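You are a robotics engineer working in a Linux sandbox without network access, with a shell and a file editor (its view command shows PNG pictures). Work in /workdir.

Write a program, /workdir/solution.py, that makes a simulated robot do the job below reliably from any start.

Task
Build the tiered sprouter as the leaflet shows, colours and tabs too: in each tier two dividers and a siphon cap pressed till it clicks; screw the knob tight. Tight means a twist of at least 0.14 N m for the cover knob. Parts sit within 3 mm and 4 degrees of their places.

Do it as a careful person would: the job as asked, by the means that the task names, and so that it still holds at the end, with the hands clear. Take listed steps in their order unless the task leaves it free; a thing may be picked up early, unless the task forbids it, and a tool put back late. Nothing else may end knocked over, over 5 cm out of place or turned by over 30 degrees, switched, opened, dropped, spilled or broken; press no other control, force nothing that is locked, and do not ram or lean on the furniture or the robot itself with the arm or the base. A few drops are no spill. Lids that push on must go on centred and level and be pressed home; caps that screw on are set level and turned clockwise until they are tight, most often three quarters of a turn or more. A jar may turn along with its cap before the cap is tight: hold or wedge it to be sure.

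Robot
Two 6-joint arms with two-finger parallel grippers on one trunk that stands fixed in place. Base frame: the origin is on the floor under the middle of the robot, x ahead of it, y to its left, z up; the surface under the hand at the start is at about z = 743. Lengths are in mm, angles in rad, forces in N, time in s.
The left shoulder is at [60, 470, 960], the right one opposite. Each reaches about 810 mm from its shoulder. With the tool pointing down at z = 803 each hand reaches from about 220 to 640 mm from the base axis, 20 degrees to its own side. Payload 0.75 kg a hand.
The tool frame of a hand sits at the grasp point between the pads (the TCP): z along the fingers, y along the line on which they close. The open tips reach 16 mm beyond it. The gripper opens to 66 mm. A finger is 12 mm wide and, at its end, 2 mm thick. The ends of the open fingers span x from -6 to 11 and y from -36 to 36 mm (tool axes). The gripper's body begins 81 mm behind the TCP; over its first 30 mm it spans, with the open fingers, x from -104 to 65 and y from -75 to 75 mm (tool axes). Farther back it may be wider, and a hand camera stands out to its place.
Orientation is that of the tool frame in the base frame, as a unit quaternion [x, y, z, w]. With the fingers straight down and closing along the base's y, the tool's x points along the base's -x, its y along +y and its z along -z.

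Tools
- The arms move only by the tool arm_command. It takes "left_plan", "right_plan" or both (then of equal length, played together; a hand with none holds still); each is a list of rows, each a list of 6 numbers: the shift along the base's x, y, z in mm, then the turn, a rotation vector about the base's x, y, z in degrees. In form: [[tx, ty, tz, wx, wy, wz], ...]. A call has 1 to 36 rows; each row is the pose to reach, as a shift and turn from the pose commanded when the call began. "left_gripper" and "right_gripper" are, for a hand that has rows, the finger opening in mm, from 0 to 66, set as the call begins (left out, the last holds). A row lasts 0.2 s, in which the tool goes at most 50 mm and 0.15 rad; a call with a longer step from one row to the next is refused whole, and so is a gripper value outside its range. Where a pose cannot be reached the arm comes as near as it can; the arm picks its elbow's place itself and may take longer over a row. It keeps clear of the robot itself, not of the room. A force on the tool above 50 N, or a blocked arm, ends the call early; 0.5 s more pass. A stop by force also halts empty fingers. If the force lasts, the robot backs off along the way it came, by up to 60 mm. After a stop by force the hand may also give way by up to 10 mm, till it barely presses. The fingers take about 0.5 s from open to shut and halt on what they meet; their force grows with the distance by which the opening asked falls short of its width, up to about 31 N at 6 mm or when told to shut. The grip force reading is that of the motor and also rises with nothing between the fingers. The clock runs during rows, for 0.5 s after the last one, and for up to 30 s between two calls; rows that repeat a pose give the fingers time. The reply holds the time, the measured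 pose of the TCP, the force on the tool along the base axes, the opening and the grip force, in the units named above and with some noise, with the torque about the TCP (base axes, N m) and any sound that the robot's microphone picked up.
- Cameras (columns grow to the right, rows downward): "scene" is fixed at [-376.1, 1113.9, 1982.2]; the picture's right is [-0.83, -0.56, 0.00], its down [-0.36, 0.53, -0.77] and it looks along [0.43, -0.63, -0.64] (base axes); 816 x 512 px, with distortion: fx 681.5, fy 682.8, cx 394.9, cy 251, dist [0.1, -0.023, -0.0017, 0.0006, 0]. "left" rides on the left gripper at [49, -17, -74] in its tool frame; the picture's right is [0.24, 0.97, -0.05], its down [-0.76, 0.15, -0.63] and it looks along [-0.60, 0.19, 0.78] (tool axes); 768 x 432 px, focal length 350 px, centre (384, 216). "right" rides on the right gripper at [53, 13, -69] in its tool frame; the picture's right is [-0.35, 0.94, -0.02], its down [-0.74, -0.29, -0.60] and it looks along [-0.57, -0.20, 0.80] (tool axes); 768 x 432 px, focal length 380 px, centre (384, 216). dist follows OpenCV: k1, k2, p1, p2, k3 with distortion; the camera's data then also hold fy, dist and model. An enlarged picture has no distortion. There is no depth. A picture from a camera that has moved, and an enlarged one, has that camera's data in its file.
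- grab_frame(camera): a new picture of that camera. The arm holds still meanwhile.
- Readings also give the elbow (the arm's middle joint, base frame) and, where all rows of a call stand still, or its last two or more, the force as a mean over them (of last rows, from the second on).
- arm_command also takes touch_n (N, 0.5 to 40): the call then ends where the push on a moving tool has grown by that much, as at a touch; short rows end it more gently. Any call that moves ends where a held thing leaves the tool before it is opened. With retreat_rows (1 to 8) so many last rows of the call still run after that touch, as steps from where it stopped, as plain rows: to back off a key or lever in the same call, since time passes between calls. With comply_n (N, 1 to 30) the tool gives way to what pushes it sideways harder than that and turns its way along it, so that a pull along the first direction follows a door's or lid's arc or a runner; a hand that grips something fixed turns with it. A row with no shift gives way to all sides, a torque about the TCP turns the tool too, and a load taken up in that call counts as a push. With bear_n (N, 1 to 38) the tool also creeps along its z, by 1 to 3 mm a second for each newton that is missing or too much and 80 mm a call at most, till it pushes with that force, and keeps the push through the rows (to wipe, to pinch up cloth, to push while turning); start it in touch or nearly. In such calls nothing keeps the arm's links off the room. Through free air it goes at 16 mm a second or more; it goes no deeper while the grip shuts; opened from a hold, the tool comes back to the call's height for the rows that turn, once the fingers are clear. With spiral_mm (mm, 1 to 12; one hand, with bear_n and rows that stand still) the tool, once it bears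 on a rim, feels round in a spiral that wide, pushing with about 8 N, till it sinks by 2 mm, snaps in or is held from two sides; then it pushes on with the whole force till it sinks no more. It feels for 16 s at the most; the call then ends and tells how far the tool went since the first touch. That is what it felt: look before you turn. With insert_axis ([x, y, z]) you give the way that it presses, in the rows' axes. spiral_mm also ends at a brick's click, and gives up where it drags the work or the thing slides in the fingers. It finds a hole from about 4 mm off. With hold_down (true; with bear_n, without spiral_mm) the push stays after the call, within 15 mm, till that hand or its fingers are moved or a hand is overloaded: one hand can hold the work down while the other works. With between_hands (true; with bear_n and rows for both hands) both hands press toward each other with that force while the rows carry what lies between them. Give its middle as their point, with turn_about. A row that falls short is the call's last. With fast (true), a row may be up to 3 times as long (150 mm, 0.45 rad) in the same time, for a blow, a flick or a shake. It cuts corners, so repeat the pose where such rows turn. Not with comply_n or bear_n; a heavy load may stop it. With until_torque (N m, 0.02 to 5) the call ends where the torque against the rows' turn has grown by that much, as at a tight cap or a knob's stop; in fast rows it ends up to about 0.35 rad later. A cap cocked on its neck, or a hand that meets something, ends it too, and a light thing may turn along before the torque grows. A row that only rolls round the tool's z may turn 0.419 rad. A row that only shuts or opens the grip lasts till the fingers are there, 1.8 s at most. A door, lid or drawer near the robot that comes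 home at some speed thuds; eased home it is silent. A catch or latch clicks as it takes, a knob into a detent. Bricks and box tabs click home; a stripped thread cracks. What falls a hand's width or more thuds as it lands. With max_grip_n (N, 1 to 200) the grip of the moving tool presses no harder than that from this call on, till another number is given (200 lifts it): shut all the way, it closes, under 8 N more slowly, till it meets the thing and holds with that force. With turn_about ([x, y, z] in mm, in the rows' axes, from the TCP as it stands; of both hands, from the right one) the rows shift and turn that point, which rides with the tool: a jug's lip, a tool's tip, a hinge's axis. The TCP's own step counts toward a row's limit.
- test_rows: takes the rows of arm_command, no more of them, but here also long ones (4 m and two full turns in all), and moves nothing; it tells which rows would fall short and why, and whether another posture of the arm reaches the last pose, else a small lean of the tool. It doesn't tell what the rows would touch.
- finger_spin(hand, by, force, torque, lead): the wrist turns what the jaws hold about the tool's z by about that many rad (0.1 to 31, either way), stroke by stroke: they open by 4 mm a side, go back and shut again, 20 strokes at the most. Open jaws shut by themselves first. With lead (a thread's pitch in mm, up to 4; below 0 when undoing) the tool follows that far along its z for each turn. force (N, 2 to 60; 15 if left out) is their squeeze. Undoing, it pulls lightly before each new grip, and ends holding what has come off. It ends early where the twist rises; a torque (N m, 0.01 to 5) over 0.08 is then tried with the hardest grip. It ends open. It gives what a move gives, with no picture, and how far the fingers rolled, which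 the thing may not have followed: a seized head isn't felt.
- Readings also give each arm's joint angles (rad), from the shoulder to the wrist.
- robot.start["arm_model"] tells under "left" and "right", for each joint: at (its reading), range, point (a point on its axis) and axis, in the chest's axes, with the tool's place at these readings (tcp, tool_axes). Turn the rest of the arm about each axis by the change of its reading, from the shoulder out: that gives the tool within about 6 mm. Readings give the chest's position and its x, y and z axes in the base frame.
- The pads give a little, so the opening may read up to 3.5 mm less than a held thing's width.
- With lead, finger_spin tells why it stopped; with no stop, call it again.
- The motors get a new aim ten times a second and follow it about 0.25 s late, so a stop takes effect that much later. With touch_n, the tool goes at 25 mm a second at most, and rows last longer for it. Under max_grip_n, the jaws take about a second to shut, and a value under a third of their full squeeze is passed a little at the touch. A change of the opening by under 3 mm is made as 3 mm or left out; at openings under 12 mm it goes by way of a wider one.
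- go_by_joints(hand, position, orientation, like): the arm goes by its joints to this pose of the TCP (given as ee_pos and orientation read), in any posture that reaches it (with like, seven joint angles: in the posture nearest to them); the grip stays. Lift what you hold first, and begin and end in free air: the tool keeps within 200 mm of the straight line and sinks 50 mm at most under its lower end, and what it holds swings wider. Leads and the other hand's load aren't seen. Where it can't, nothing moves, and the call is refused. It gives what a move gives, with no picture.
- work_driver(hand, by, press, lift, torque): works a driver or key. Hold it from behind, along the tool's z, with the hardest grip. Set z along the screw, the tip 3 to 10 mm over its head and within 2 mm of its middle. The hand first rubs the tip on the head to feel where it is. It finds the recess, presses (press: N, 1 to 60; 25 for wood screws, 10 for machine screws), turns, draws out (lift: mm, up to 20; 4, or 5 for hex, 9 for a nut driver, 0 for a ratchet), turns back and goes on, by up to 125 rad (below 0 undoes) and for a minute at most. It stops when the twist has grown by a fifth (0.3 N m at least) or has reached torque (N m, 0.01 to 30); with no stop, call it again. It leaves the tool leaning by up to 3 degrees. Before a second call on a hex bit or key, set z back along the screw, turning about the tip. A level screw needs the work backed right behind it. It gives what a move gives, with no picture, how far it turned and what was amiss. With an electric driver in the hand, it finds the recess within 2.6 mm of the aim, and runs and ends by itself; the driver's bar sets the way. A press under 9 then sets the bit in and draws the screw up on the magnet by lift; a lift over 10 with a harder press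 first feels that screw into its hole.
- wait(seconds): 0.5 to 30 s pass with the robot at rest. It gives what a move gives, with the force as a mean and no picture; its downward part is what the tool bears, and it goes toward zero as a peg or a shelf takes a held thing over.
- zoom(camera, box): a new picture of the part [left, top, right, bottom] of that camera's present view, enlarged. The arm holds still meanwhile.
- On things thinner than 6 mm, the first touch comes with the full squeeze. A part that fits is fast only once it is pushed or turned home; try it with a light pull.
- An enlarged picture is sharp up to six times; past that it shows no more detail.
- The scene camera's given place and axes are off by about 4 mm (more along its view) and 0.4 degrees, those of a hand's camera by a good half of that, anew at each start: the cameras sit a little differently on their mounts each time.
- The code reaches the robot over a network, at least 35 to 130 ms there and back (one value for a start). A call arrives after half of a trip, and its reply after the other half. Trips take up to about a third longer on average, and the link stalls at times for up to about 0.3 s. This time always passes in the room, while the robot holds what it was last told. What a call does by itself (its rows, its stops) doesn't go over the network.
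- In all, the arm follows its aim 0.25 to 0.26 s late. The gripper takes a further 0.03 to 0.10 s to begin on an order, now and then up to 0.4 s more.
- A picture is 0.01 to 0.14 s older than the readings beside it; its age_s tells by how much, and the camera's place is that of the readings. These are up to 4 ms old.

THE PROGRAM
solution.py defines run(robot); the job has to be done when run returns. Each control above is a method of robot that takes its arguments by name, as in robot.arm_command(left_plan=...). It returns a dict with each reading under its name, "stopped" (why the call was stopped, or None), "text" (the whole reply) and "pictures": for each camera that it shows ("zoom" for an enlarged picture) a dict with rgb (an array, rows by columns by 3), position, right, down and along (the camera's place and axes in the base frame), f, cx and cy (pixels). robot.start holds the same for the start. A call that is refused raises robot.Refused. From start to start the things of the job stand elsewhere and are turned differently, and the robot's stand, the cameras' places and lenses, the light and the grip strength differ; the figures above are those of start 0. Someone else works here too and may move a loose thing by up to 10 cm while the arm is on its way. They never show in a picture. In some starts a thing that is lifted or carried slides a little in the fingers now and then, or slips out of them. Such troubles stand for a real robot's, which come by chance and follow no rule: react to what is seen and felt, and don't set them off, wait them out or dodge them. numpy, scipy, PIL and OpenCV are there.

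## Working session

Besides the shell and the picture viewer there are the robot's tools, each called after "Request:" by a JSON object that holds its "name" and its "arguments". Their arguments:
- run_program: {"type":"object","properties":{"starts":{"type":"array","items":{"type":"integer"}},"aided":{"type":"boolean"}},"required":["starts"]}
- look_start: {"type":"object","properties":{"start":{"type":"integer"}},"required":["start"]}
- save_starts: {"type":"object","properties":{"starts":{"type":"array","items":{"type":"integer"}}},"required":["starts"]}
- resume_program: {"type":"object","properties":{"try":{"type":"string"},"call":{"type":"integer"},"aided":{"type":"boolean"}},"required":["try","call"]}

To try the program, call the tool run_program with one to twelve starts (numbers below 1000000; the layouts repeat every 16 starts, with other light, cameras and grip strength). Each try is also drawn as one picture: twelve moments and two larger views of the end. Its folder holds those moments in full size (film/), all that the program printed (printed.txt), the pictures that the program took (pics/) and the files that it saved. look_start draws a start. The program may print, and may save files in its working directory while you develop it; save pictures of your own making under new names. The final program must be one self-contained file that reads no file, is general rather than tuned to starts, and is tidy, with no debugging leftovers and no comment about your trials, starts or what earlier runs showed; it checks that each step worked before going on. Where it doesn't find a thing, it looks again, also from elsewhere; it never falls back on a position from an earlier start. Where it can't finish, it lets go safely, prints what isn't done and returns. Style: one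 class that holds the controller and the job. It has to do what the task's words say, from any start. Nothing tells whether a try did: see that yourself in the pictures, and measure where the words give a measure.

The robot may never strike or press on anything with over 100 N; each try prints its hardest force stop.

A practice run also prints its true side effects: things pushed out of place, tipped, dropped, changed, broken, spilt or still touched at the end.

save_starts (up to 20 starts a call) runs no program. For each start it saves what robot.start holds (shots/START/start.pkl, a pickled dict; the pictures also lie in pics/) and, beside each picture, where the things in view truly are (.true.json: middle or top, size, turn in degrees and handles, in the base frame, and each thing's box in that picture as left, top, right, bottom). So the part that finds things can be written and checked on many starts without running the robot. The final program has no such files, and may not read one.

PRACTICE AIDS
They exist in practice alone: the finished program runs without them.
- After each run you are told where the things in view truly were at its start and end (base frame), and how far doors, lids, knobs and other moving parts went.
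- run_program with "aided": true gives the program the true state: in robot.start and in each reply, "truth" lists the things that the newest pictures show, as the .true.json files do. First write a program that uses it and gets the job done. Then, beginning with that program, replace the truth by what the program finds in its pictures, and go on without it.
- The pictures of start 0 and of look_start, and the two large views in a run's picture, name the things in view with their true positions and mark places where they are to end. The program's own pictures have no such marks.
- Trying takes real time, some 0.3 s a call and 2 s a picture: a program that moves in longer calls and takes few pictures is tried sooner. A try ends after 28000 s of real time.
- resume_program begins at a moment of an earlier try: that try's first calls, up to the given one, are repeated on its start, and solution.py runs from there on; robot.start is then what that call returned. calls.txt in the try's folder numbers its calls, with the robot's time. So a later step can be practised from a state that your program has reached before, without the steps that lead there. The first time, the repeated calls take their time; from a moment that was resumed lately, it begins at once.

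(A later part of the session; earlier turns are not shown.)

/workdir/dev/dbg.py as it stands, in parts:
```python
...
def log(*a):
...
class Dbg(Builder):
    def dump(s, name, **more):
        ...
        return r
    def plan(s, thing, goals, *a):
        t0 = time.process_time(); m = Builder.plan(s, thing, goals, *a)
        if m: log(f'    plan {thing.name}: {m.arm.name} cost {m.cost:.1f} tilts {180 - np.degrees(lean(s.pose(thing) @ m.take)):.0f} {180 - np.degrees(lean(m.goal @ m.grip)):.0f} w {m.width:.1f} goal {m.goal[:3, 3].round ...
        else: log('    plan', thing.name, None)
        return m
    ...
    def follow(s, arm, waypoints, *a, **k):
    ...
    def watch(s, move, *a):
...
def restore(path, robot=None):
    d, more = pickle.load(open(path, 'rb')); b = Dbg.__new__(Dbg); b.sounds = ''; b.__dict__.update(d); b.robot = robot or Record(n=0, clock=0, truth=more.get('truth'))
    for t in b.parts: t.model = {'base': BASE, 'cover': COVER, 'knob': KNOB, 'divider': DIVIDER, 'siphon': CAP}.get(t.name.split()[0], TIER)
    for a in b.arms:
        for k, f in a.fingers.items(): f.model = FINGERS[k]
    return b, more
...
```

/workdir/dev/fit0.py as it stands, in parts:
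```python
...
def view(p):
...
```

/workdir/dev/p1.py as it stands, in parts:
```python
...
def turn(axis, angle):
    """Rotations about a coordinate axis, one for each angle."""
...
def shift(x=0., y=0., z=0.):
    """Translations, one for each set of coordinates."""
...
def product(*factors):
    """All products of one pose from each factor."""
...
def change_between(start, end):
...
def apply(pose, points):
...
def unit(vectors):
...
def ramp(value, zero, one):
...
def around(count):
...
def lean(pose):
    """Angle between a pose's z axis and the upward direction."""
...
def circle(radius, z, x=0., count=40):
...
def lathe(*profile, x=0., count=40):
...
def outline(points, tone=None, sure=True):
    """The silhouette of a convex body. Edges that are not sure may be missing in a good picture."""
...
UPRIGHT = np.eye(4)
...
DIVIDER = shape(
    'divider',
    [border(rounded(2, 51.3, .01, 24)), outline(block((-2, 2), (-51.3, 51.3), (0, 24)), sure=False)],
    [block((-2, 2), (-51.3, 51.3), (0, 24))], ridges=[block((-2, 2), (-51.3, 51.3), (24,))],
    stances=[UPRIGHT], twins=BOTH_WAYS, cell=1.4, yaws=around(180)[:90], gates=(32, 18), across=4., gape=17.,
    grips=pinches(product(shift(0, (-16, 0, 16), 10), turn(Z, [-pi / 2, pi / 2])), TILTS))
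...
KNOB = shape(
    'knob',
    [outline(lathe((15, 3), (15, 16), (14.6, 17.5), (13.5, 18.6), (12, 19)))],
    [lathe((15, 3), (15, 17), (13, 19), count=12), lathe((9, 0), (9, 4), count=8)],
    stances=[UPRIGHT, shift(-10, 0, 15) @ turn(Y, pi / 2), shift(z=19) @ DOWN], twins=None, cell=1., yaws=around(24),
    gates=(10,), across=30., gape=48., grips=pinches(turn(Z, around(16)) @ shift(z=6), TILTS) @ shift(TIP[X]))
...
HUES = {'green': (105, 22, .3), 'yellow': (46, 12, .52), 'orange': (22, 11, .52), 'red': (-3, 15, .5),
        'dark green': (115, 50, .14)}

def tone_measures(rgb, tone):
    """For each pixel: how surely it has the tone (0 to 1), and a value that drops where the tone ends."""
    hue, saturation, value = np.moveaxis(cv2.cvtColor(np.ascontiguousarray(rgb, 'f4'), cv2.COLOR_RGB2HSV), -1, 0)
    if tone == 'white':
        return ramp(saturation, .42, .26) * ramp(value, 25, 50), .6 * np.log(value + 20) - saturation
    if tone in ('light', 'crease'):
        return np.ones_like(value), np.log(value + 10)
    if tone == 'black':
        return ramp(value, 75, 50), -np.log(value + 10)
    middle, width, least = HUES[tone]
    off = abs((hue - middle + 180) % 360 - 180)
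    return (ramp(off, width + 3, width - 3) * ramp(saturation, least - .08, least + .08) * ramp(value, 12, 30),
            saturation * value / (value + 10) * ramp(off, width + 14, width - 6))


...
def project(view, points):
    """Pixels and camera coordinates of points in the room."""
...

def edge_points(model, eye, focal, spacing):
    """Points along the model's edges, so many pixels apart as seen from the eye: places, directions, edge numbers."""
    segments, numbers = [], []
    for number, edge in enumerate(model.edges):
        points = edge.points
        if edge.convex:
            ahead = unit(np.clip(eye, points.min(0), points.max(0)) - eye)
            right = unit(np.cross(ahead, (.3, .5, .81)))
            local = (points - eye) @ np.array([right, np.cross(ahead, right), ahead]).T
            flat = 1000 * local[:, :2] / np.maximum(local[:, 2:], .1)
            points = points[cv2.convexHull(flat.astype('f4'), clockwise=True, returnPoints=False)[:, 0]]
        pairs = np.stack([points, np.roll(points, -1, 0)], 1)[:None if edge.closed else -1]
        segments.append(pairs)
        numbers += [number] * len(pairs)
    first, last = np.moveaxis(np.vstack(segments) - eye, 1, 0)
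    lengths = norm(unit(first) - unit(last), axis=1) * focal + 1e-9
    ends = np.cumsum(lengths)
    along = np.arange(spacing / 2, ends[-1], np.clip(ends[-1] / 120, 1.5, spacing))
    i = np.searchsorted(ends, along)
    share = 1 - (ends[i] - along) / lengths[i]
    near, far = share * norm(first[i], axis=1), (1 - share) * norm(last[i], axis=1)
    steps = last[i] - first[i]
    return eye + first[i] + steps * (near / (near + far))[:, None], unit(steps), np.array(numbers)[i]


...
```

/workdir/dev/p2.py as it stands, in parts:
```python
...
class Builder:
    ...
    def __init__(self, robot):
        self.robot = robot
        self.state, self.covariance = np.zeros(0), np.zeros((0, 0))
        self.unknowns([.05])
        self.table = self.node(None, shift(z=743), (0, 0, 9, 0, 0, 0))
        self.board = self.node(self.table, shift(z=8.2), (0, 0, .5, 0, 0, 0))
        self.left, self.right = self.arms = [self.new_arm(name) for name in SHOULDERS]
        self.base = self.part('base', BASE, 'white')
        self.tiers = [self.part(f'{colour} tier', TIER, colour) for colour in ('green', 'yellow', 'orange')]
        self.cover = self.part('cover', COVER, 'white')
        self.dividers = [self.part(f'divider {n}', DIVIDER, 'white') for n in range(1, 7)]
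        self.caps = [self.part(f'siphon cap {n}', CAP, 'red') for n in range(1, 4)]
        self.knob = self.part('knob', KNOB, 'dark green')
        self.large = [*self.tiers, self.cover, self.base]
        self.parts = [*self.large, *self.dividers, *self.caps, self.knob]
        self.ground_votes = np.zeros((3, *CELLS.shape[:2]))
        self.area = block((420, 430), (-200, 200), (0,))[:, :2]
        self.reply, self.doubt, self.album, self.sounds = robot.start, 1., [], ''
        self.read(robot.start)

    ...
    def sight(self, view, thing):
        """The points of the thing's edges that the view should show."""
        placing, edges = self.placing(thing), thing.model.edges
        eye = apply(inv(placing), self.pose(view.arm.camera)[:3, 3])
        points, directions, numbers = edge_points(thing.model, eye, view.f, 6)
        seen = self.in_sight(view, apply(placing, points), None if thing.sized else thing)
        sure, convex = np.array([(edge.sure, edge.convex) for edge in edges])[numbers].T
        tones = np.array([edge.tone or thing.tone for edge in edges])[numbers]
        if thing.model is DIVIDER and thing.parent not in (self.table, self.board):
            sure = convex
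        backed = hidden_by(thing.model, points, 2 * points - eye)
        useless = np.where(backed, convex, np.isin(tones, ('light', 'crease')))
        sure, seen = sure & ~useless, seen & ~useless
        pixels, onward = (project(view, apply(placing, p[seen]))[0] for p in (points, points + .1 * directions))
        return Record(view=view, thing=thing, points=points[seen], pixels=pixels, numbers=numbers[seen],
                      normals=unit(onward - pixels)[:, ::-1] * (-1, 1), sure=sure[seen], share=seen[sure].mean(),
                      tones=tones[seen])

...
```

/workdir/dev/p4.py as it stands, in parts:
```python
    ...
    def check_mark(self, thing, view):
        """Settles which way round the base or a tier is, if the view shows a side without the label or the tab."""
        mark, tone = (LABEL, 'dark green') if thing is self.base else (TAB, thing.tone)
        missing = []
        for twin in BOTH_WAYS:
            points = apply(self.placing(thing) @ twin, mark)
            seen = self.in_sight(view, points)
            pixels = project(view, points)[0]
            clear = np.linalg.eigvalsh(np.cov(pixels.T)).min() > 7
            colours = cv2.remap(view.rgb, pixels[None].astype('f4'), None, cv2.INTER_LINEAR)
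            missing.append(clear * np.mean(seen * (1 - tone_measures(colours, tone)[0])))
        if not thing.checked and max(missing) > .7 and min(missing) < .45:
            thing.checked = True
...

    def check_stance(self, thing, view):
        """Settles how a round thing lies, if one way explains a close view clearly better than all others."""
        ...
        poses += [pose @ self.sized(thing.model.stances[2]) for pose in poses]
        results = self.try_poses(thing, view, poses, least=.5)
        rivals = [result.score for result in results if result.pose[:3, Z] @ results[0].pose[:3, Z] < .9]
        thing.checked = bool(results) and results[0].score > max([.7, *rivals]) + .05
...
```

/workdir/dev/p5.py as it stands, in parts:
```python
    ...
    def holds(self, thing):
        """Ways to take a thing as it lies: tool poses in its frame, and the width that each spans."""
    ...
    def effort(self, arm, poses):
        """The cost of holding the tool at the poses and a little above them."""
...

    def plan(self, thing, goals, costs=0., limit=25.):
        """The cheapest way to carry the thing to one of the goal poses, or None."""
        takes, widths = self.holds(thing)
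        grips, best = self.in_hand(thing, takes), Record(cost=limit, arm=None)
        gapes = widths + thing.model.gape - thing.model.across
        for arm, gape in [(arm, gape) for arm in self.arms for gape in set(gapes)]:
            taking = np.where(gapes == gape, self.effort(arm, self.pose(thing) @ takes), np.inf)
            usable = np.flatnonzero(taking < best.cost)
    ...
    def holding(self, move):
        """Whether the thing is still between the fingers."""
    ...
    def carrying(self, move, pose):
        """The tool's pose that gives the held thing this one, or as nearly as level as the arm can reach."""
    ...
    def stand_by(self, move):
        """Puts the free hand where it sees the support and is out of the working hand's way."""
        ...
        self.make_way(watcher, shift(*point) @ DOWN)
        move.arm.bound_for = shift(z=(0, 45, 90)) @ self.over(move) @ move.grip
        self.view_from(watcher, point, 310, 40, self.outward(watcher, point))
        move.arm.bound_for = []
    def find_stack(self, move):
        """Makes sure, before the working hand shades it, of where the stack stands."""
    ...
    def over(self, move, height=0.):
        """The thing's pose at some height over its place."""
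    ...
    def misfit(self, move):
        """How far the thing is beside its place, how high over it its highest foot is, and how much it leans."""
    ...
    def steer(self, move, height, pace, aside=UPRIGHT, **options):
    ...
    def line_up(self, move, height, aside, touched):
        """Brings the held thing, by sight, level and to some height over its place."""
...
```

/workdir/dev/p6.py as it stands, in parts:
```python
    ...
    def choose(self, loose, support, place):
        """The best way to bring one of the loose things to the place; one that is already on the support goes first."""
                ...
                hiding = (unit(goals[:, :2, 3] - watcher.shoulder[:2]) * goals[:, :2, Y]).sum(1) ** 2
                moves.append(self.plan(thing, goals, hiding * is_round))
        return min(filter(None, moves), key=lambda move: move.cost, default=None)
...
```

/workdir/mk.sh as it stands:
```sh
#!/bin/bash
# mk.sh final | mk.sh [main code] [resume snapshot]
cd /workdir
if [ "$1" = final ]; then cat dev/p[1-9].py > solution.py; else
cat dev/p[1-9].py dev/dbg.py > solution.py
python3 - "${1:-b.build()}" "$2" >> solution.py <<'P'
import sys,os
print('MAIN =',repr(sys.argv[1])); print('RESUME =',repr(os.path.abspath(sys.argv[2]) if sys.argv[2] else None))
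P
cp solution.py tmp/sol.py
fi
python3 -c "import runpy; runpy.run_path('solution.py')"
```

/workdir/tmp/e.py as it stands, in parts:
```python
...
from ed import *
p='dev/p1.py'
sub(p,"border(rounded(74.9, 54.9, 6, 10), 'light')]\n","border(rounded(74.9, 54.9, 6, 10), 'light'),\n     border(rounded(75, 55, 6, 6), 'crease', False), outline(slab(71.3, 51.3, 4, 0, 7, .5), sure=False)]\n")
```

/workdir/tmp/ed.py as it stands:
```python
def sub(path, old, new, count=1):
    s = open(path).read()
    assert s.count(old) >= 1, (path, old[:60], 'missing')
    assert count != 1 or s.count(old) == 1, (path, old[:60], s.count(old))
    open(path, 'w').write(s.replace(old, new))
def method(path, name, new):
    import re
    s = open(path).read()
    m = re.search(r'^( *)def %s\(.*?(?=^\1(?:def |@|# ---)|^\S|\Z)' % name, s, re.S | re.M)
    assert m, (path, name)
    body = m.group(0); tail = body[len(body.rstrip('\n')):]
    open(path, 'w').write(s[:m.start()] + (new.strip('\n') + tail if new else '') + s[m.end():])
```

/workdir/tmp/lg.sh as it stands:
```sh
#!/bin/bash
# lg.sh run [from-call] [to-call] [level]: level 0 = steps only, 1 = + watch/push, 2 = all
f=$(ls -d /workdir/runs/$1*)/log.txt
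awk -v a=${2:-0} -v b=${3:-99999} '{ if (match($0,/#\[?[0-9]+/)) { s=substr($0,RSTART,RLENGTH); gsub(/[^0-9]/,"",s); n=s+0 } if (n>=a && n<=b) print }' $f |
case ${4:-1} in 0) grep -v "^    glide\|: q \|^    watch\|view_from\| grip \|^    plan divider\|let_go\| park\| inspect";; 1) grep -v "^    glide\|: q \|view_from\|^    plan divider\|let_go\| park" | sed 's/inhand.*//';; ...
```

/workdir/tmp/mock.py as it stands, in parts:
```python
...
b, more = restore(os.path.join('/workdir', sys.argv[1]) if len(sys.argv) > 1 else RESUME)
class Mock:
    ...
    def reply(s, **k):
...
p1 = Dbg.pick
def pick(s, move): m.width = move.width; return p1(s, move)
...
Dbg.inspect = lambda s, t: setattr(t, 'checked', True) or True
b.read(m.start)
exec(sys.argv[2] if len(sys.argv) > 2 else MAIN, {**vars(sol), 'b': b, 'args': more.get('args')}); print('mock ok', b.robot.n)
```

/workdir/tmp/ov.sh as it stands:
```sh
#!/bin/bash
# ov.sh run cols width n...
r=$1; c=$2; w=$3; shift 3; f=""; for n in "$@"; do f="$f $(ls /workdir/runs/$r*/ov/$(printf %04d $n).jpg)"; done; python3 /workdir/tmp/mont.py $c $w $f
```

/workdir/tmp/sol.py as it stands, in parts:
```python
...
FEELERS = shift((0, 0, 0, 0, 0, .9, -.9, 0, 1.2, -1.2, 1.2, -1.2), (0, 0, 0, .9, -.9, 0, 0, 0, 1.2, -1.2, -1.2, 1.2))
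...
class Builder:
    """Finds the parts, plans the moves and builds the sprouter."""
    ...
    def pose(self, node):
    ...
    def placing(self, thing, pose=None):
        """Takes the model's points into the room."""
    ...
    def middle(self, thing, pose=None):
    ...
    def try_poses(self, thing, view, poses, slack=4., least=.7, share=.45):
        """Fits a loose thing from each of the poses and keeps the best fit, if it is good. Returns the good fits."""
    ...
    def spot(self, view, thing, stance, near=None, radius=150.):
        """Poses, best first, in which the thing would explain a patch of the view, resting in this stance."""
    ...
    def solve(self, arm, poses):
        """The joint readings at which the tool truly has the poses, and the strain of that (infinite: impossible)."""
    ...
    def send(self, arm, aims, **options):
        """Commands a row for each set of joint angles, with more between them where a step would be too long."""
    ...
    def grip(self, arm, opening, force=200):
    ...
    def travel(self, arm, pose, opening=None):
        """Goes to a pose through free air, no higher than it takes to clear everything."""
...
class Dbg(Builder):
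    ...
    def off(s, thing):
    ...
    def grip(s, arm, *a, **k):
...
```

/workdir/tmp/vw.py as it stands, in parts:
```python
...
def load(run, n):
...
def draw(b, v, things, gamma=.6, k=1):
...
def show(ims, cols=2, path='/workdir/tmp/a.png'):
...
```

```bash
cd /workdir && python3 - <<'E'
import sys; sys.path.insert(0,'tmp')
from ed import *
sub('dev/p1.py',"""    [outline(lathe((15, 3), (15, 16), (14.6, 17.5), (13.5, 18.6), (12, 19)))],
    [lathe((15, 3), (15, 17), (13, 19), count=12), lathe((9, 0), (9, 4), count=8)],""",
"""    [outline(lathe((15, 4.7), (15, 15.8), (14.6, 17.4), (13.4, 18.6), (11.8, 19)))],
    [lathe((15, 4.7), (15, 17), (13, 19), count=12), lathe((9, 0), (9, 5), count=8)],""")
sub('dev/p1.py',"'dark green': (115, 50, .14)","'dark green': (108, 63, .14)")
sub('dev/p1.py',"def edge_points(",'''def toned(view, points, tone):
    """How surely the view shows the tone at each of the points in the room."""
    pixels = project(view, points)[0]
    return tone_measures(cv2.remap(view.rgb, pixels[None].astype('f4'), None, cv2.INTER_LINEAR), tone)[0][0]


def edge_points(''')
sub('dev/p4.py',"""            pixels = project(view, points)[0]
            clear = np.linalg.eigvalsh(np.cov(pixels.T)).min() > 7
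            colours = cv2.remap(view.rgb, pixels[None].astype('f4'), None, cv2.INTER_LINEAR)
            missing.append(clear * np.mean(seen * (1 - tone_measures(colours, tone)[0])))
""","""            clear = np.linalg.eigvalsh(np.cov(project(view, points)[0].T)).min() > 7
            missing.append(clear * np.mean(seen * (1 - toned(view, points, tone))))
""")
sub('dev/p4.py',"""        results = self.try_poses(thing, view, poses, least=.5)
""","""        if thing is self.knob:
            poses = [pose for pose in poses if self.right_end_shown(view, pose)]
        results = self.try_poses(thing, view, poses, least=.5)
""")
sub('dev/p4.py',"    def check_stance(",'''    def right_end_shown(self, view, pose):
        """Whether the view shows the knob's green top or its brass hub, as it should at this pose."""
        facing = unit(view.pose[:3, 3] - pose[:3, 3]) @ pose[:3, Z]
        end = apply(self.placing(self.knob, pose), circle(6, KNOB.height * (facing > 0)))
        return abs(facing) < .5 or (toned(view, end, 'green').mean() > .3) == (facing > 0)

    def check_stance(''')
sub('dev/p5.py','''    def plan(self, thing, goals, costs=0., limit=25.):
        """The cheapest way to carry the thing to one of the goal poses, or None."""
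        takes, widths = self.holds(thing)
''','''    def plan(self, thing, goals, costs=0., limit=25., slant=pi):
        """The cheapest way to carry the thing to one of the goal poses, held at no more than that slant, or None."""
        takes, widths = self.holds(thing)
''')
sub('dev/p5.py',"taking = np.where(gapes == gape, self.effort(arm, self.pose(thing) @ takes), np.inf)",
"""allowed = (gapes == gape) & (pi - lean(takes) <= slant)
            taking = np.where(allowed, self.effort(arm, self.pose(thing) @ takes), np.inf)""")
sub('dev/p6.py',"self.plan(thing, goals, hiding * is_round)","self.plan(thing, goals, hiding * is_round, slant=.01 if thing is self.knob else pi)")
sub('dev/dbg.py',"def plan(s, thing, goals, *a):\n        t0 = time.process_time(); m = Builder.plan(s, thing, goals, *a)","def plan(s, thing, goals, *a, **k):\n        t0 = time.process_time(); m = Builder.plan(s, thing, goals, *a, **k)")
sub('dev/p5.py',"        move.arm.bound_for = shift(z=(0, 45, 90)) @ self.over(move) @ move.grip\n",
"""        sweep = turn(Z, around(10 if move.thing is self.knob else 1))
        move.arm.bound_for = product(shift(z=(0, 45, 90)), self.over(move), sweep, move.grip)
""")
method('dev/p5.py','thread','''
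    def close_in(self, move, gate, aside):
        """Corrects the held thing's place by the joint readings while it comes down to just over a height."""
        for step in range(7):
            miss = change_between(self.over(move, gate) @ aside, self.pose(move.thing))
            if step and norm(miss[:2]) + move.thing.model.radius * abs(miss[5]) / 2 < .45 + .05 * step:
                break
            self.steer(move, gate + np.clip(miss[Z] - 1.2, 2, 5), .1, aside)

    def thread(self, move, gate):
        """Tries, a little differently each time, to get the held thing through a narrow part of its way."""
        for attempt, aside in enumerate(FEELERS):
            if not self.line_up(move, gate + 6, aside, attempt > 0):
                return False
            self.close_in(move, gate, aside)
            self.steer(move, gate - 5, .05, aside, free=False)
            if self.holding(move) and self.misfit(move).top < gate - 1:
                self.watch(move, True)
                if self.misfit(move).top < gate - 1.8:
                    return True
        return False
''')
E
cat > tmp/m.py <<'E'
b.knob.checked=False
m=b.choose([b.knob],b.cover,shift(z=21)); m.support=b.cover; m.place=inv(b.pose(b.cover))@m.goal
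b.stand_by(m); b.pick(m); b.find_stack(m); arm=m.arm
m.place=m.place@turn(Z,b.solve(arm,b.over(m)@m.grip)[0][5]+2.6)
b.travel(arm,b.carrying(m,b.over(m,32))); log('q5',arm.joints[5]); b.watch(m); b.line_up(m,16,UPRIGHT,False); b.close_in(m,10,UPRIGHT)
b.dump(f'ready_{b.robot.n:04d}',args=(m,))
def rep(s): log(s,'q5 %.2f lag %.0f'%(arm.joints[5],1e3*(arm.joints[5]-arm.aim[5])),'h %.1f aside %.1f'%(b.misfit(m).height,b.misfit(m).aside),arm.force,b.reply[arm.name+'_torque'],arm.width,b.reply.get('heard'))
rep('ready'); b.steer(m,7,.05,free=False); rep('on'); b.follow(arm,[arm.joints],push=5,free=False); rep('push'); b.watch(m,True)
for k in range(5):
    b.send(arm,[arm.aim+(0,0,0,0,0,1.08)]); rep('turn')
b.watch(m,True)
b.dump(f'turned_{b.robot.n:04d}',args=(m,))
E
./mk.sh "$(cat tmp/m.py)" runs/028_start0/snap/knob_0805.pkl && python3 tmp/mock.py | tail -12
```

```text
Traceback (most recent call last):
  File "/workdir/tmp/mock.py", line 37, in <module>
    exec(sys.argv[2] if len(sys.argv) > 2 else MAIN, {**vars(sol), 'b': b, 'args': more.get('args')}); print('mock ok', b.robot.n)
    ~~~~^^^^^^^^^^^^^^^^^^^^^^^^^^^^^^^^^^^^^^^^^^^^^^^^^^^^^^^^^^^^^^^^^^^^^^^^^^^^^^^^^^^^^^^^^^^^^
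  File "<string>", line 2, in <module>
AttributeError: 'NoneType' object has no attribute 'support' and no __dict__ for setting new attributes
```

```bash
cd /workdir && sed -i "s/^b.read(m.start)/b.read(m.start)\nif lean(b.pose(b.knob))>2: b.knob.home=b.knob.home@KNOB.stances[2]/" tmp/mock.py && python3 tmp/mock.py | tail -12; tail -12 runs/000_mock/log.txt | cut -c1-150
```

```text
mock ok 28
push q5 -2.60 lag 2 h 7.0 aside 0.2 [0 0 0] [0, 0, 0.06199065542608922] 29.85566113439012 snap
  #[20, 21] rl knob: q 1.00 sc 1.00 sh 1.00 su 0 at [348.1  36.5 920. ]
  #[20, 21] rl cover: q 1.00 sc 1.00 sh 1.00 su 0 at [348.4  36.9 898.1]
    watch True off [0.1 0.1 7. ] [-0.1  0.  -0. ] inhand [0. 0. 0. 0. 0. 0.]
turn q5 -2.60 lag -1078 h 7.0 aside 0.2 [0 0 0] [0, 0, 0.16551707576970887] 29.85566113439012 snap
turn q5 -2.60 lag -2158 h 7.0 aside 0.2 [0 0 0] [0, 0, 0.047751464143943295] 29.85566113439012 snap
turn q5 -2.60 lag -3238 h 7.0 aside 0.2 [0 0 0] [0, 0, 0.17316098509706854] 29.85566113439012 snap
turn q5 -2.60 lag -4318 h 7.0 aside 0.2 [0 0 0] [0, 0, 0.20869668261846203] 29.85566113439012 snap
turn q5 -2.60 lag -5398 h 7.0 aside 0.2 [0 0 0] [0, 0, 0.3499324032839222] 29.85566113439012 snap
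  #[27, 28] rl knob: q 1.00 sc 1.00 sh 1.00 su 0 at [348.1  36.5 920. ]
  #[27, 28] rl cover: q 1.00 sc 1.00 sh 1.00 su 0 at [348.4  36.9 898.1]
    watch True off [0.1 0.1 7. ] [-0.1  0.  -0. ] inhand [0. 0. 0. 0. 0. 0.]
```

Request:
{"name": "resume_program", "arguments": {"try": "028_start0", "call": 805, "aided": true}}

```text
start 0: the program ran to its end; ended at 1089 s after 2 calls; force stops 0; side effects: none; picture: runs/029_start0/film.png
truly, at the start (base frame, mm): sprouter base middle [462.0, 69.0, 765.0], turned 125.0 degrees; green tier middle [489.0, 279.0, 772.0], turned 101.0 degrees; bed divider middle [414.0, -337.0, 764.0], turned 106.0 degrees; bed divider middle [419.0, -367.0, 764.0], turned 97.0 degrees; yellow tier middle [376.0, -219.0, 772.0], turned 115.0 degrees; bed divider middle [417.0, -414.0, 764.0], turned 99.0 degrees; bed divider middle [555.0, -330.0, 764.0], turned 99.0 degrees; orange tier middle [534.0, -190.0, 772.0], turned -73.0 degrees; bed divider middle [554.0, -377.0, 764.0], turned 105.0 degrees; bed divider middle [570.0, -402.0, 764.0], turned 101.0 degrees; sprouter cover middle [358.0, 253.0, 767.0], turned -78.0 degrees; siphon cap middle [483.0, 399.0, 760.0], turned -14.0 degrees; siphon cap middle [481.0, 463.0, 760.0], turned 129.0 degrees; siphon cap middle [340.0, 431.0, 760.0], turned -74.0 degrees; cover knob middle [285.0, 352.0, 761.0], turned -162.0 degrees; divider board middle [467.0, -269.0, 753.0], turned -81.0 degrees
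truly, at the end (base frame, mm): sprouter base middle [349.0, 38.0, 765.0], turned 151.0 degrees; green tier middle [340.0, 42.0, 800.0], turned 151.0 degrees; bed divider middle [370.0, 27.0, 868.0], turned 151.0 degrees; yellow tier middle [356.0, 33.0, 834.0], turned -29.0 degrees; bed divider middle [328.0, 49.0, 834.0], turned 151.0 degrees; orange tier middle [341.0, 43.0, 868.0], turned 151.0 degrees; bed divider middle [369.0, 26.0, 834.0], turned 151.0 degrees; bed divider middle [327.0, 50.0, 868.0], turned 151.0 degrees; sprouter cover middle [348.0, 39.0, 897.0], turned -29.0 degrees; cover knob middle [288.0, 352.0, 761.0], turned -163.0 degrees; siphon board middle [416.0, 314.0, 748.0], turned -79.0 degrees; divider board middle [467.0, -269.0, 753.0], turned -81.0 degrees
^^^^^^
  File "<string>", line 2, in <module>
AttributeError: 'NoneType' object has no attribute 'support' and no __dict__ for setting new attributes
```

```bash
cd /workdir && tmp/lg.sh 029 0 9999 2 | head; cd tmp; cat > t3.py <<'E'
from vw import *
b,v=load('029_start0',807); t=b.knob
print(b.check_stance(t,v),t.checked,b.off(t))
for st in t.model.stances: print([ (p[:3,3].round(), b.right_end_shown(v,p)) for p in b.spot(v,t,st,b.middle(t),22)[:1]])
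show([draw(b,v,[t])],1)
E
python3 t3.py
```

```text
#805 t=0 inspect knob
#805 t=0 view_from left [287.66, 349.36, 761.51] 170 62 -0.49
  #[807] l knob: q 0.52 sc 0.54 sh 1.00 su 4 at [288. 351. 763.] err [ 0.4 -0.6  2.3] tilt 116.5/0
  #[807] l knob: q 0.90 sc 0.92 sh 1.00 su 0 at [289. 351. 764.] err [ 0.9 -0.6  3.3] tilt 177.7/0
  #[807] l knob: q 0.63 sc 0.73 sh 1.00 su 5 at [289. 351. 764.] err [ 1.  -0.7  3.3] tilt 62.8/0
Traceback (most recent call last):
  File "solution.py", line 1763, in run
    try: exec(MAIN, {**globals(), "b": b})
         ~~~~^^^^^^^^^^^^^^^^^^^^^^^^^^^^^
  File "<string>", line 2, in <module>
  #[807] l knob: q 0.52 sc 0.54 sh 1.00 su 4 at [288. 351. 763.] err [ 0.4 -0.6  2.3] tilt 116.5/0
True True at [289. 351. 764.] err [ 0.9 -0.6  3.3] tilt 177.7/0
[(array([289., 351., 753.]), np.False_)]
[(array([280., 360., 768.]), np.True_)]
[(array([290., 350., 772.]), np.True_)]
```

```bash
cd /workdir && python3 - <<'E'
import sys; sys.path.insert(0,'tmp')
from ed import *
sub('dev/p1.py',"'dark green': (108, 63, .14)","'dark green': (115, 50, .14), 'greenish': (108, 63, .14)")
sub('dev/p2.py',"KNOB, 'dark green')","KNOB, 'greenish')")
sub('dev/p4.py',"toned(view, end, 'green')","toned(view, end, 'dark green')")
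sub('dev/dbg.py',"    for a in b.arms:\n        for k, f","    b.knob.tone = 'greenish'\n    for a in b.arms:\n        for k, f")
E
./mk.sh "$(cat tmp/m.py)" runs/028_start0/snap/knob_0805.pkl; cd tmp; python3 t3.py
```

```text
  #[807] l knob: q 0.91 sc 0.93 sh 1.00 su 0 at [289. 351. 762.] err [ 1.1 -0.8  0.9] tilt 1.0/0
  #[807] l knob: q 0.52 sc 0.54 sh 1.00 su 4 at [288. 351. 763.] err [ 0.4 -0.6  2.3] tilt 116.5/0
  #[807] l knob: q 0.63 sc 0.73 sh 1.00 su 5 at [289. 351. 764.] err [ 1.  -0.7  3.3] tilt 62.8/0
True True at [289. 351. 762.] err [ 1.1 -0.8  0.9] tilt 1.0/0
[(array([289., 351., 753.]), np.True_)]
[(array([277., 355., 768.]), np.True_)]
[(array([290., 351., 772.]), np.False_)]
```

Request:
{"name": "resume_program", "arguments": {"try": "028_start0", "call": 805, "aided": true}}

```text
start 0: the program ran to its end; ended at 1137 s after 37 calls; force stops 0; side effects: st knob is still touched; picture: runs/030_start0/film.png
truly, at the start (base frame, mm): sprouter base middle [462.0, 69.0, 765.0], turned 125.0 degrees; green tier middle [489.0, 279.0, 772.0], turned 101.0 degrees; bed divider middle [414.0, -337.0, 764.0], turned 106.0 degrees; bed divider middle [419.0, -367.0, 764.0], turned 97.0 degrees; yellow tier middle [376.0, -219.0, 772.0], turned 115.0 degrees; bed divider middle [417.0, -414.0, 764.0], turned 99.0 degrees; bed divider middle [555.0, -330.0, 764.0], turned 99.0 degrees; orange tier middle [534.0, -190.0, 772.0], turned -73.0 degrees; bed divider middle [554.0, -377.0, 764.0], turned 105.0 degrees; bed divider middle [570.0, -402.0, 764.0], turned 101.0 degrees; sprouter cover middle [358.0, 253.0, 767.0], turned -78.0 degrees; siphon cap middle [483.0, 399.0, 760.0], turned -14.0 degrees; siphon cap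 middle [481.0, 463.0, 760.0], turned 129.0 degrees; siphon cap middle [340.0, 431.0, 760.0], turned -74.0 degrees; cover knob middle [285.0, 352.0, 761.0], turned -162.0 degrees; divider board middle [467.0, -269.0, 753.0], turned -81.0 degrees
truly, at the end (base frame, mm): sprouter base middle [349.0, 38.0, 765.0], turned 151.0 degrees; green tier middle [340.0, 42.0, 800.0], turned 151.0 degrees; yellow tier middle [356.0, 34.0, 834.0], turned -30.0 degrees; orange tier middle [340.0, 44.0, 868.0], turned 150.0 degrees; sprouter cover middle [348.0, 41.0, 898.0], turned -30.0 degrees; cover knob middle [348.0, 41.0, 918.0], turned 4.0 degrees; siphon board middle [416.0, 314.0, 748.0], turned -79.0 degrees; divider board middle [467.0, -269.0, 753.0], turned -81.0 degrees; sprouter leaflet middle [753.0, 31.0, 876.0], turned -78.0 degrees
```

```bash
cd /workdir && tmp/lg.sh 030 0 9999 2 | grep -v "glide"
```

```text
#805 t=0 inspect knob
#805 t=0 view_from left [287.66, 349.36, 761.51] 170 62 -0.49
  #[807] l knob: q 0.91 sc 0.93 sh 1.00 su 0 at [289. 351. 762.] err [ 1.  -0.8  0.9] tilt 1.1/0
  #[807] l knob: q 0.65 sc 0.73 sh 1.00 su 6 at [288. 352. 765.] err [-0.1  0.4  3.9] tilt 123.0/0
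  #[807] l knob: q 0.67 sc 0.75 sh 1.00 su 5 at [289. 351. 765.] err [ 0.9 -0.5  3.7] tilt 62.9/0
    plan knob: left cost 1.6 tilts 1 1 w 29.9 goal [348.  37. 904.] lean 1 yaw -119 cpu 0.0
#807 t=1088 view_from right [348.25, 36.68, 912.57] 310 40 1.05
#808 t=1091 pick .
  #[810] l knob: q 0.85 sc 0.89 sh 1.00 su 0 at [289. 351. 762.] err [ 1.1 -0.6  0.8] tilt 1.3/0
  #[812] l knob: q 0.84 sc 0.88 sh 1.00 su 0 at [289. 352. 762.] err [ 1.2 -0.2  0.9] tilt 1.3/0
    #816 grip (0,) w 28.7 N 30.7 F [ 2.7 -1.6  3.7]
  #[818] r cover: q 0.96 sc 0.97 sh 1.00 su 12 at [350.  40. 898.] err [1.6 1.1 1.5] yaw 0.0 tilt 0.6/0
q5 -2.599
  #[820, 821] rl knob: q 0.34 sc 0.51 sh 0.72 su 77 at [350.  44. 941.] err [ 0.3  3.5 -4. ] tilt 15.7/2
  searched  #[820, 821] rl knob: q 0.50 sc 0.58 sh 0.71 su 12 at [351.  41. 946.] err [0.6 0.  0.9] tilt 3.2/2
    watch False off [-0.9 -1.3 31.3] [-0.1  0.4 -0. ] inhand [0. 0. 0. 0. 0. 0.]
#821 t=1108 line_up . 16 [0.0, 0.0, 0.0] False
  #[823, 824] rl knob: q 0.55 sc 0.62 sh 0.72 su 1 at [349.  40. 928.] err [ 0.5 -0.5  2.2] tilt 1.7/3
  searched  #[823, 824] rl knob: q 0.57 sc 0.64 sh 0.73 su 1 at [349.  40. 928.] err [ 0.5 -0.6  2.2] tilt 1.6/3
  #[823, 824] rl cover: q 0.97 sc 0.98 sh 0.91 su 3 at [349.  39. 899.] err [1.5 0.1 1.6] yaw -0.0 tilt 0.4/0
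    watch True off [ 1.6 -1.7 13.9] [-1.2 -0.3  0. ] inhand [ 0.3 -0.2 -1.   0.5 -0.5  0. ]
ready q5 -2.59 lag -1 h 11.1 aside 0.8 [ 2.  -3.  -1.8] [0.05, 0.11, 0.01] 29.0 None
on q5 -2.59 lag -5 h 6.8 aside 0.5 [ 4.5 -5.8  0.9] [-0.02, -0.46, -0.01] 29.0 None
    push 5: moved [ 0.2  0.3 -0.7] z 931.1 F [ 5.8 -7.9  4.5] w 29.0 {'stopped': None}
push q5 -2.59 lag 1 h 6.1 aside 0.8 [ 5.8 -7.9  4.5] [0.1, -0.26, -0.01] 29.0 None
  #[834, 835] rl knob: q 0.63 sc 0.71 sh 0.73 su 1 at [350.  40. 920.] err [ 0.9 -0.2  0.9] tilt 0.8/1
  #[834, 835] rl cover: q 0.94 sc 0.96 sh 0.89 su 9 at [350.  40. 899.] err [ 1.3 -0.2  0.7] yaw -0.1 tilt 0.3/0
    watch True off [ 0.2 -0.3  5.8] [-0.4  0.3  0.1] inhand [ 0.2 -0.2 -1.3  0.9 -1.   0. ]
turn q5 -1.52 lag -9 h 5.9 aside 0.6 [ 7.2 -9.8  5.3] [0.29, 0.18, 0.03] 29.0 None
turn q5 -0.44 lag -9 h 5.9 aside 1.9 [ 5.5 -7.8  2.8] [0.19, 0.06, 0.03] 29.0 None
turn q5 0.64 lag -10 h 6.0 aside 2.2 [-1.3 -1.2  0.3] [-0.12, -0.22, 0.03] 29.0 None
turn q5 1.72 lag -8 h 6.1 aside 1.8 [ 0.5 -1.6 -1.2] [-0.15, -0.2, 0.04] 29.0 None
turn q5 2.80 lag -9 h 5.7 aside 1.5 [-1.   0.5  1.4] [0.06, -0.27, 0.04] 29.0 None
  #[841, 842] rl knob: q 0.43 sc 0.45 sh 0.74 su 1 at [349.  40. 920.] err [ 1.2 -0.5  1.6] tilt 0.2/1
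  searched  #[841, 842] rl knob: q 0.44 sc 0.46 sh 0.72 su 1 at [349.  41. 919.] err [ 1.2 -0.4  1.4] tilt 0.2/1
    watch False off [1.4 0.5 5.6] [-0.6 -1.  51.2] inhand [ 0.2 -0.2 -1.3  0.9 -1.   0. ]
END 842 1136.3 cpu 5.284459123
```

```bash
cd /workdir && tmp/ov.sh 030 2 640 823 824 841 842
```

```text
(no output)
```

View /workdir/tmp/a.png

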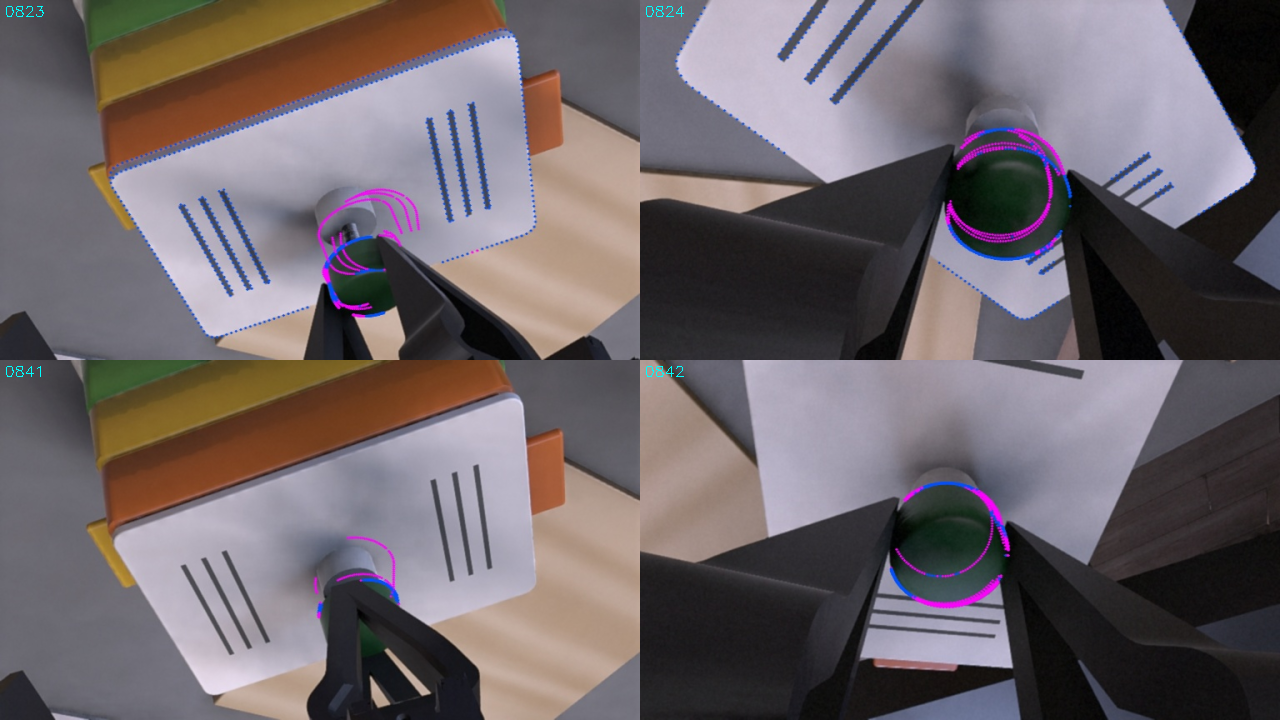

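```bash
cd /workdir && python3 - <<'E'
import sys; sys.path.insert(0,'tmp')
from ed import *
sub('dev/p1.py',"""    if tone == 'black':
        return ramp(value, 75, 50), -np.log(value + 10)""","""    if tone in ('black', 'dark'):
        return ramp(value / (1 if tone == 'black' else 2), 75, 50), -np.log(value + 10)""")
sub('dev/p2.py',"""        if thing.model is DIVIDER and thing.parent not in (self.table, self.board):
            sure = convex
""","""        loose = thing.parent in (self.table, self.board)
        if thing.model is DIVIDER and not loose:
            sure = convex
        if thing.model is KNOB and not loose:
            tones[:] = 'dark'
""")
E
cat > tmp/m.py <<'E'
m,=args; arm=m.arm; T=0
def rep(s): log(s,'T %.2f q5 %.2f lag %.0f'%(T,arm.joints[5],1e3*(arm.joints[5]-arm.aim[5])),'h %.1f aside %.1f'%(b.misfit(m).height,b.misfit(m).aside),arm.force,b.reply[arm.name+'_torque'][2],b.reply.get('heard'))
b.watch(m,True); done=False
for stroke in range(8):
    b.follow(arm,[arm.joints],free=False); rep('relax'); b.grip(arm,m.gape)
    b.follow(arm,[np.r_[arm.joints[:5],-2.7]],free=False); b.grip(arm,0); rep('regrip'); b.watch(m,True)
    b.dump(f'stroke_{b.robot.n:04d}',args=(m,))
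    b.follow(arm,[arm.joints],push=8,free=False); rep('push')
    while arm.joints[5]<2.6:
        b.send(arm,[arm.aim+(0,0,0,0,0,.28)]); T+=.28
        if arm.aim[5]-arm.joints[5]>.013 or arm.joints[5]>2.5: rep('turn')
        if b.reply[arm.name+'_torque'][2]>.12: done=True; break
    if done: break
b.dump(f'seated_{b.robot.n:04d}',args=(m,))
b.watch(m,True)
for k in range(8):
    b.send(arm,[arm.aim+(0,0,0,0,0,.04)]*3); T+=.04; rep('fine')
b.watch(m,True)
E
./mk.sh "$(cat tmp/m.py)" runs/030_start0/snap/turned_0842.pkl && python3 tmp/mock.py | tail -3
```

```text
mock ok 24
```

Request:
{"name": "resume_program", "arguments": {"try": "030_start0", "call": 842, "aided": true}}

```text
start 0: the program ran to its end; ended at 1392 s after 173 calls; force stops 0; side effects: st knob is still touched; picture: runs/031_start0/film.png
truly, at the start (base frame, mm): sprouter base middle [462.0, 69.0, 765.0], turned 125.0 degrees; green tier middle [489.0, 279.0, 772.0], turned 101.0 degrees; bed divider middle [414.0, -337.0, 764.0], turned 106.0 degrees; bed divider middle [419.0, -367.0, 764.0], turned 97.0 degrees; yellow tier middle [376.0, -219.0, 772.0], turned 115.0 degrees; bed divider middle [417.0, -414.0, 764.0], turned 99.0 degrees; bed divider middle [555.0, -330.0, 764.0], turned 99.0 degrees; orange tier middle [534.0, -190.0, 772.0], turned -73.0 degrees; bed divider middle [554.0, -377.0, 764.0], turned 105.0 degrees; bed divider middle [570.0, -402.0, 764.0], turned 101.0 degrees; sprouter cover middle [358.0, 253.0, 767.0], turned -78.0 degrees; siphon cap middle [483.0, 399.0, 760.0], turned -14.0 degrees; siphon cap middle [481.0, 463.0, 760.0], turned 129.0 degrees; siphon cap middle [340.0, 431.0, 760.0], turned -74.0 degrees; cover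 knob middle [285.0, 352.0, 761.0], turned -162.0 degrees; divider board middle [467.0, -269.0, 753.0], turned -81.0 degrees
truly, at the end (base frame, mm): sprouter base middle [326.0, 35.0, 765.0], turned 133.0 degrees; green tier middle [319.0, 42.0, 800.0], turned 133.0 degrees; yellow tier middle [332.0, 30.0, 834.0], turned -47.0 degrees; orange tier middle [320.0, 44.0, 868.0], turned 133.0 degrees; sprouter cover middle [327.0, 39.0, 898.0], turned -47.0 degrees; cover knob middle [327.0, 39.0, 913.0], turned 36.0 degrees; siphon board middle [416.0, 314.0, 748.0], turned -79.0 degrees; divider board middle [467.0, -269.0, 753.0], turned -81.0 degrees; sprouter leaflet middle [753.0, 31.0, 876.0], turned -78.0 degrees
```

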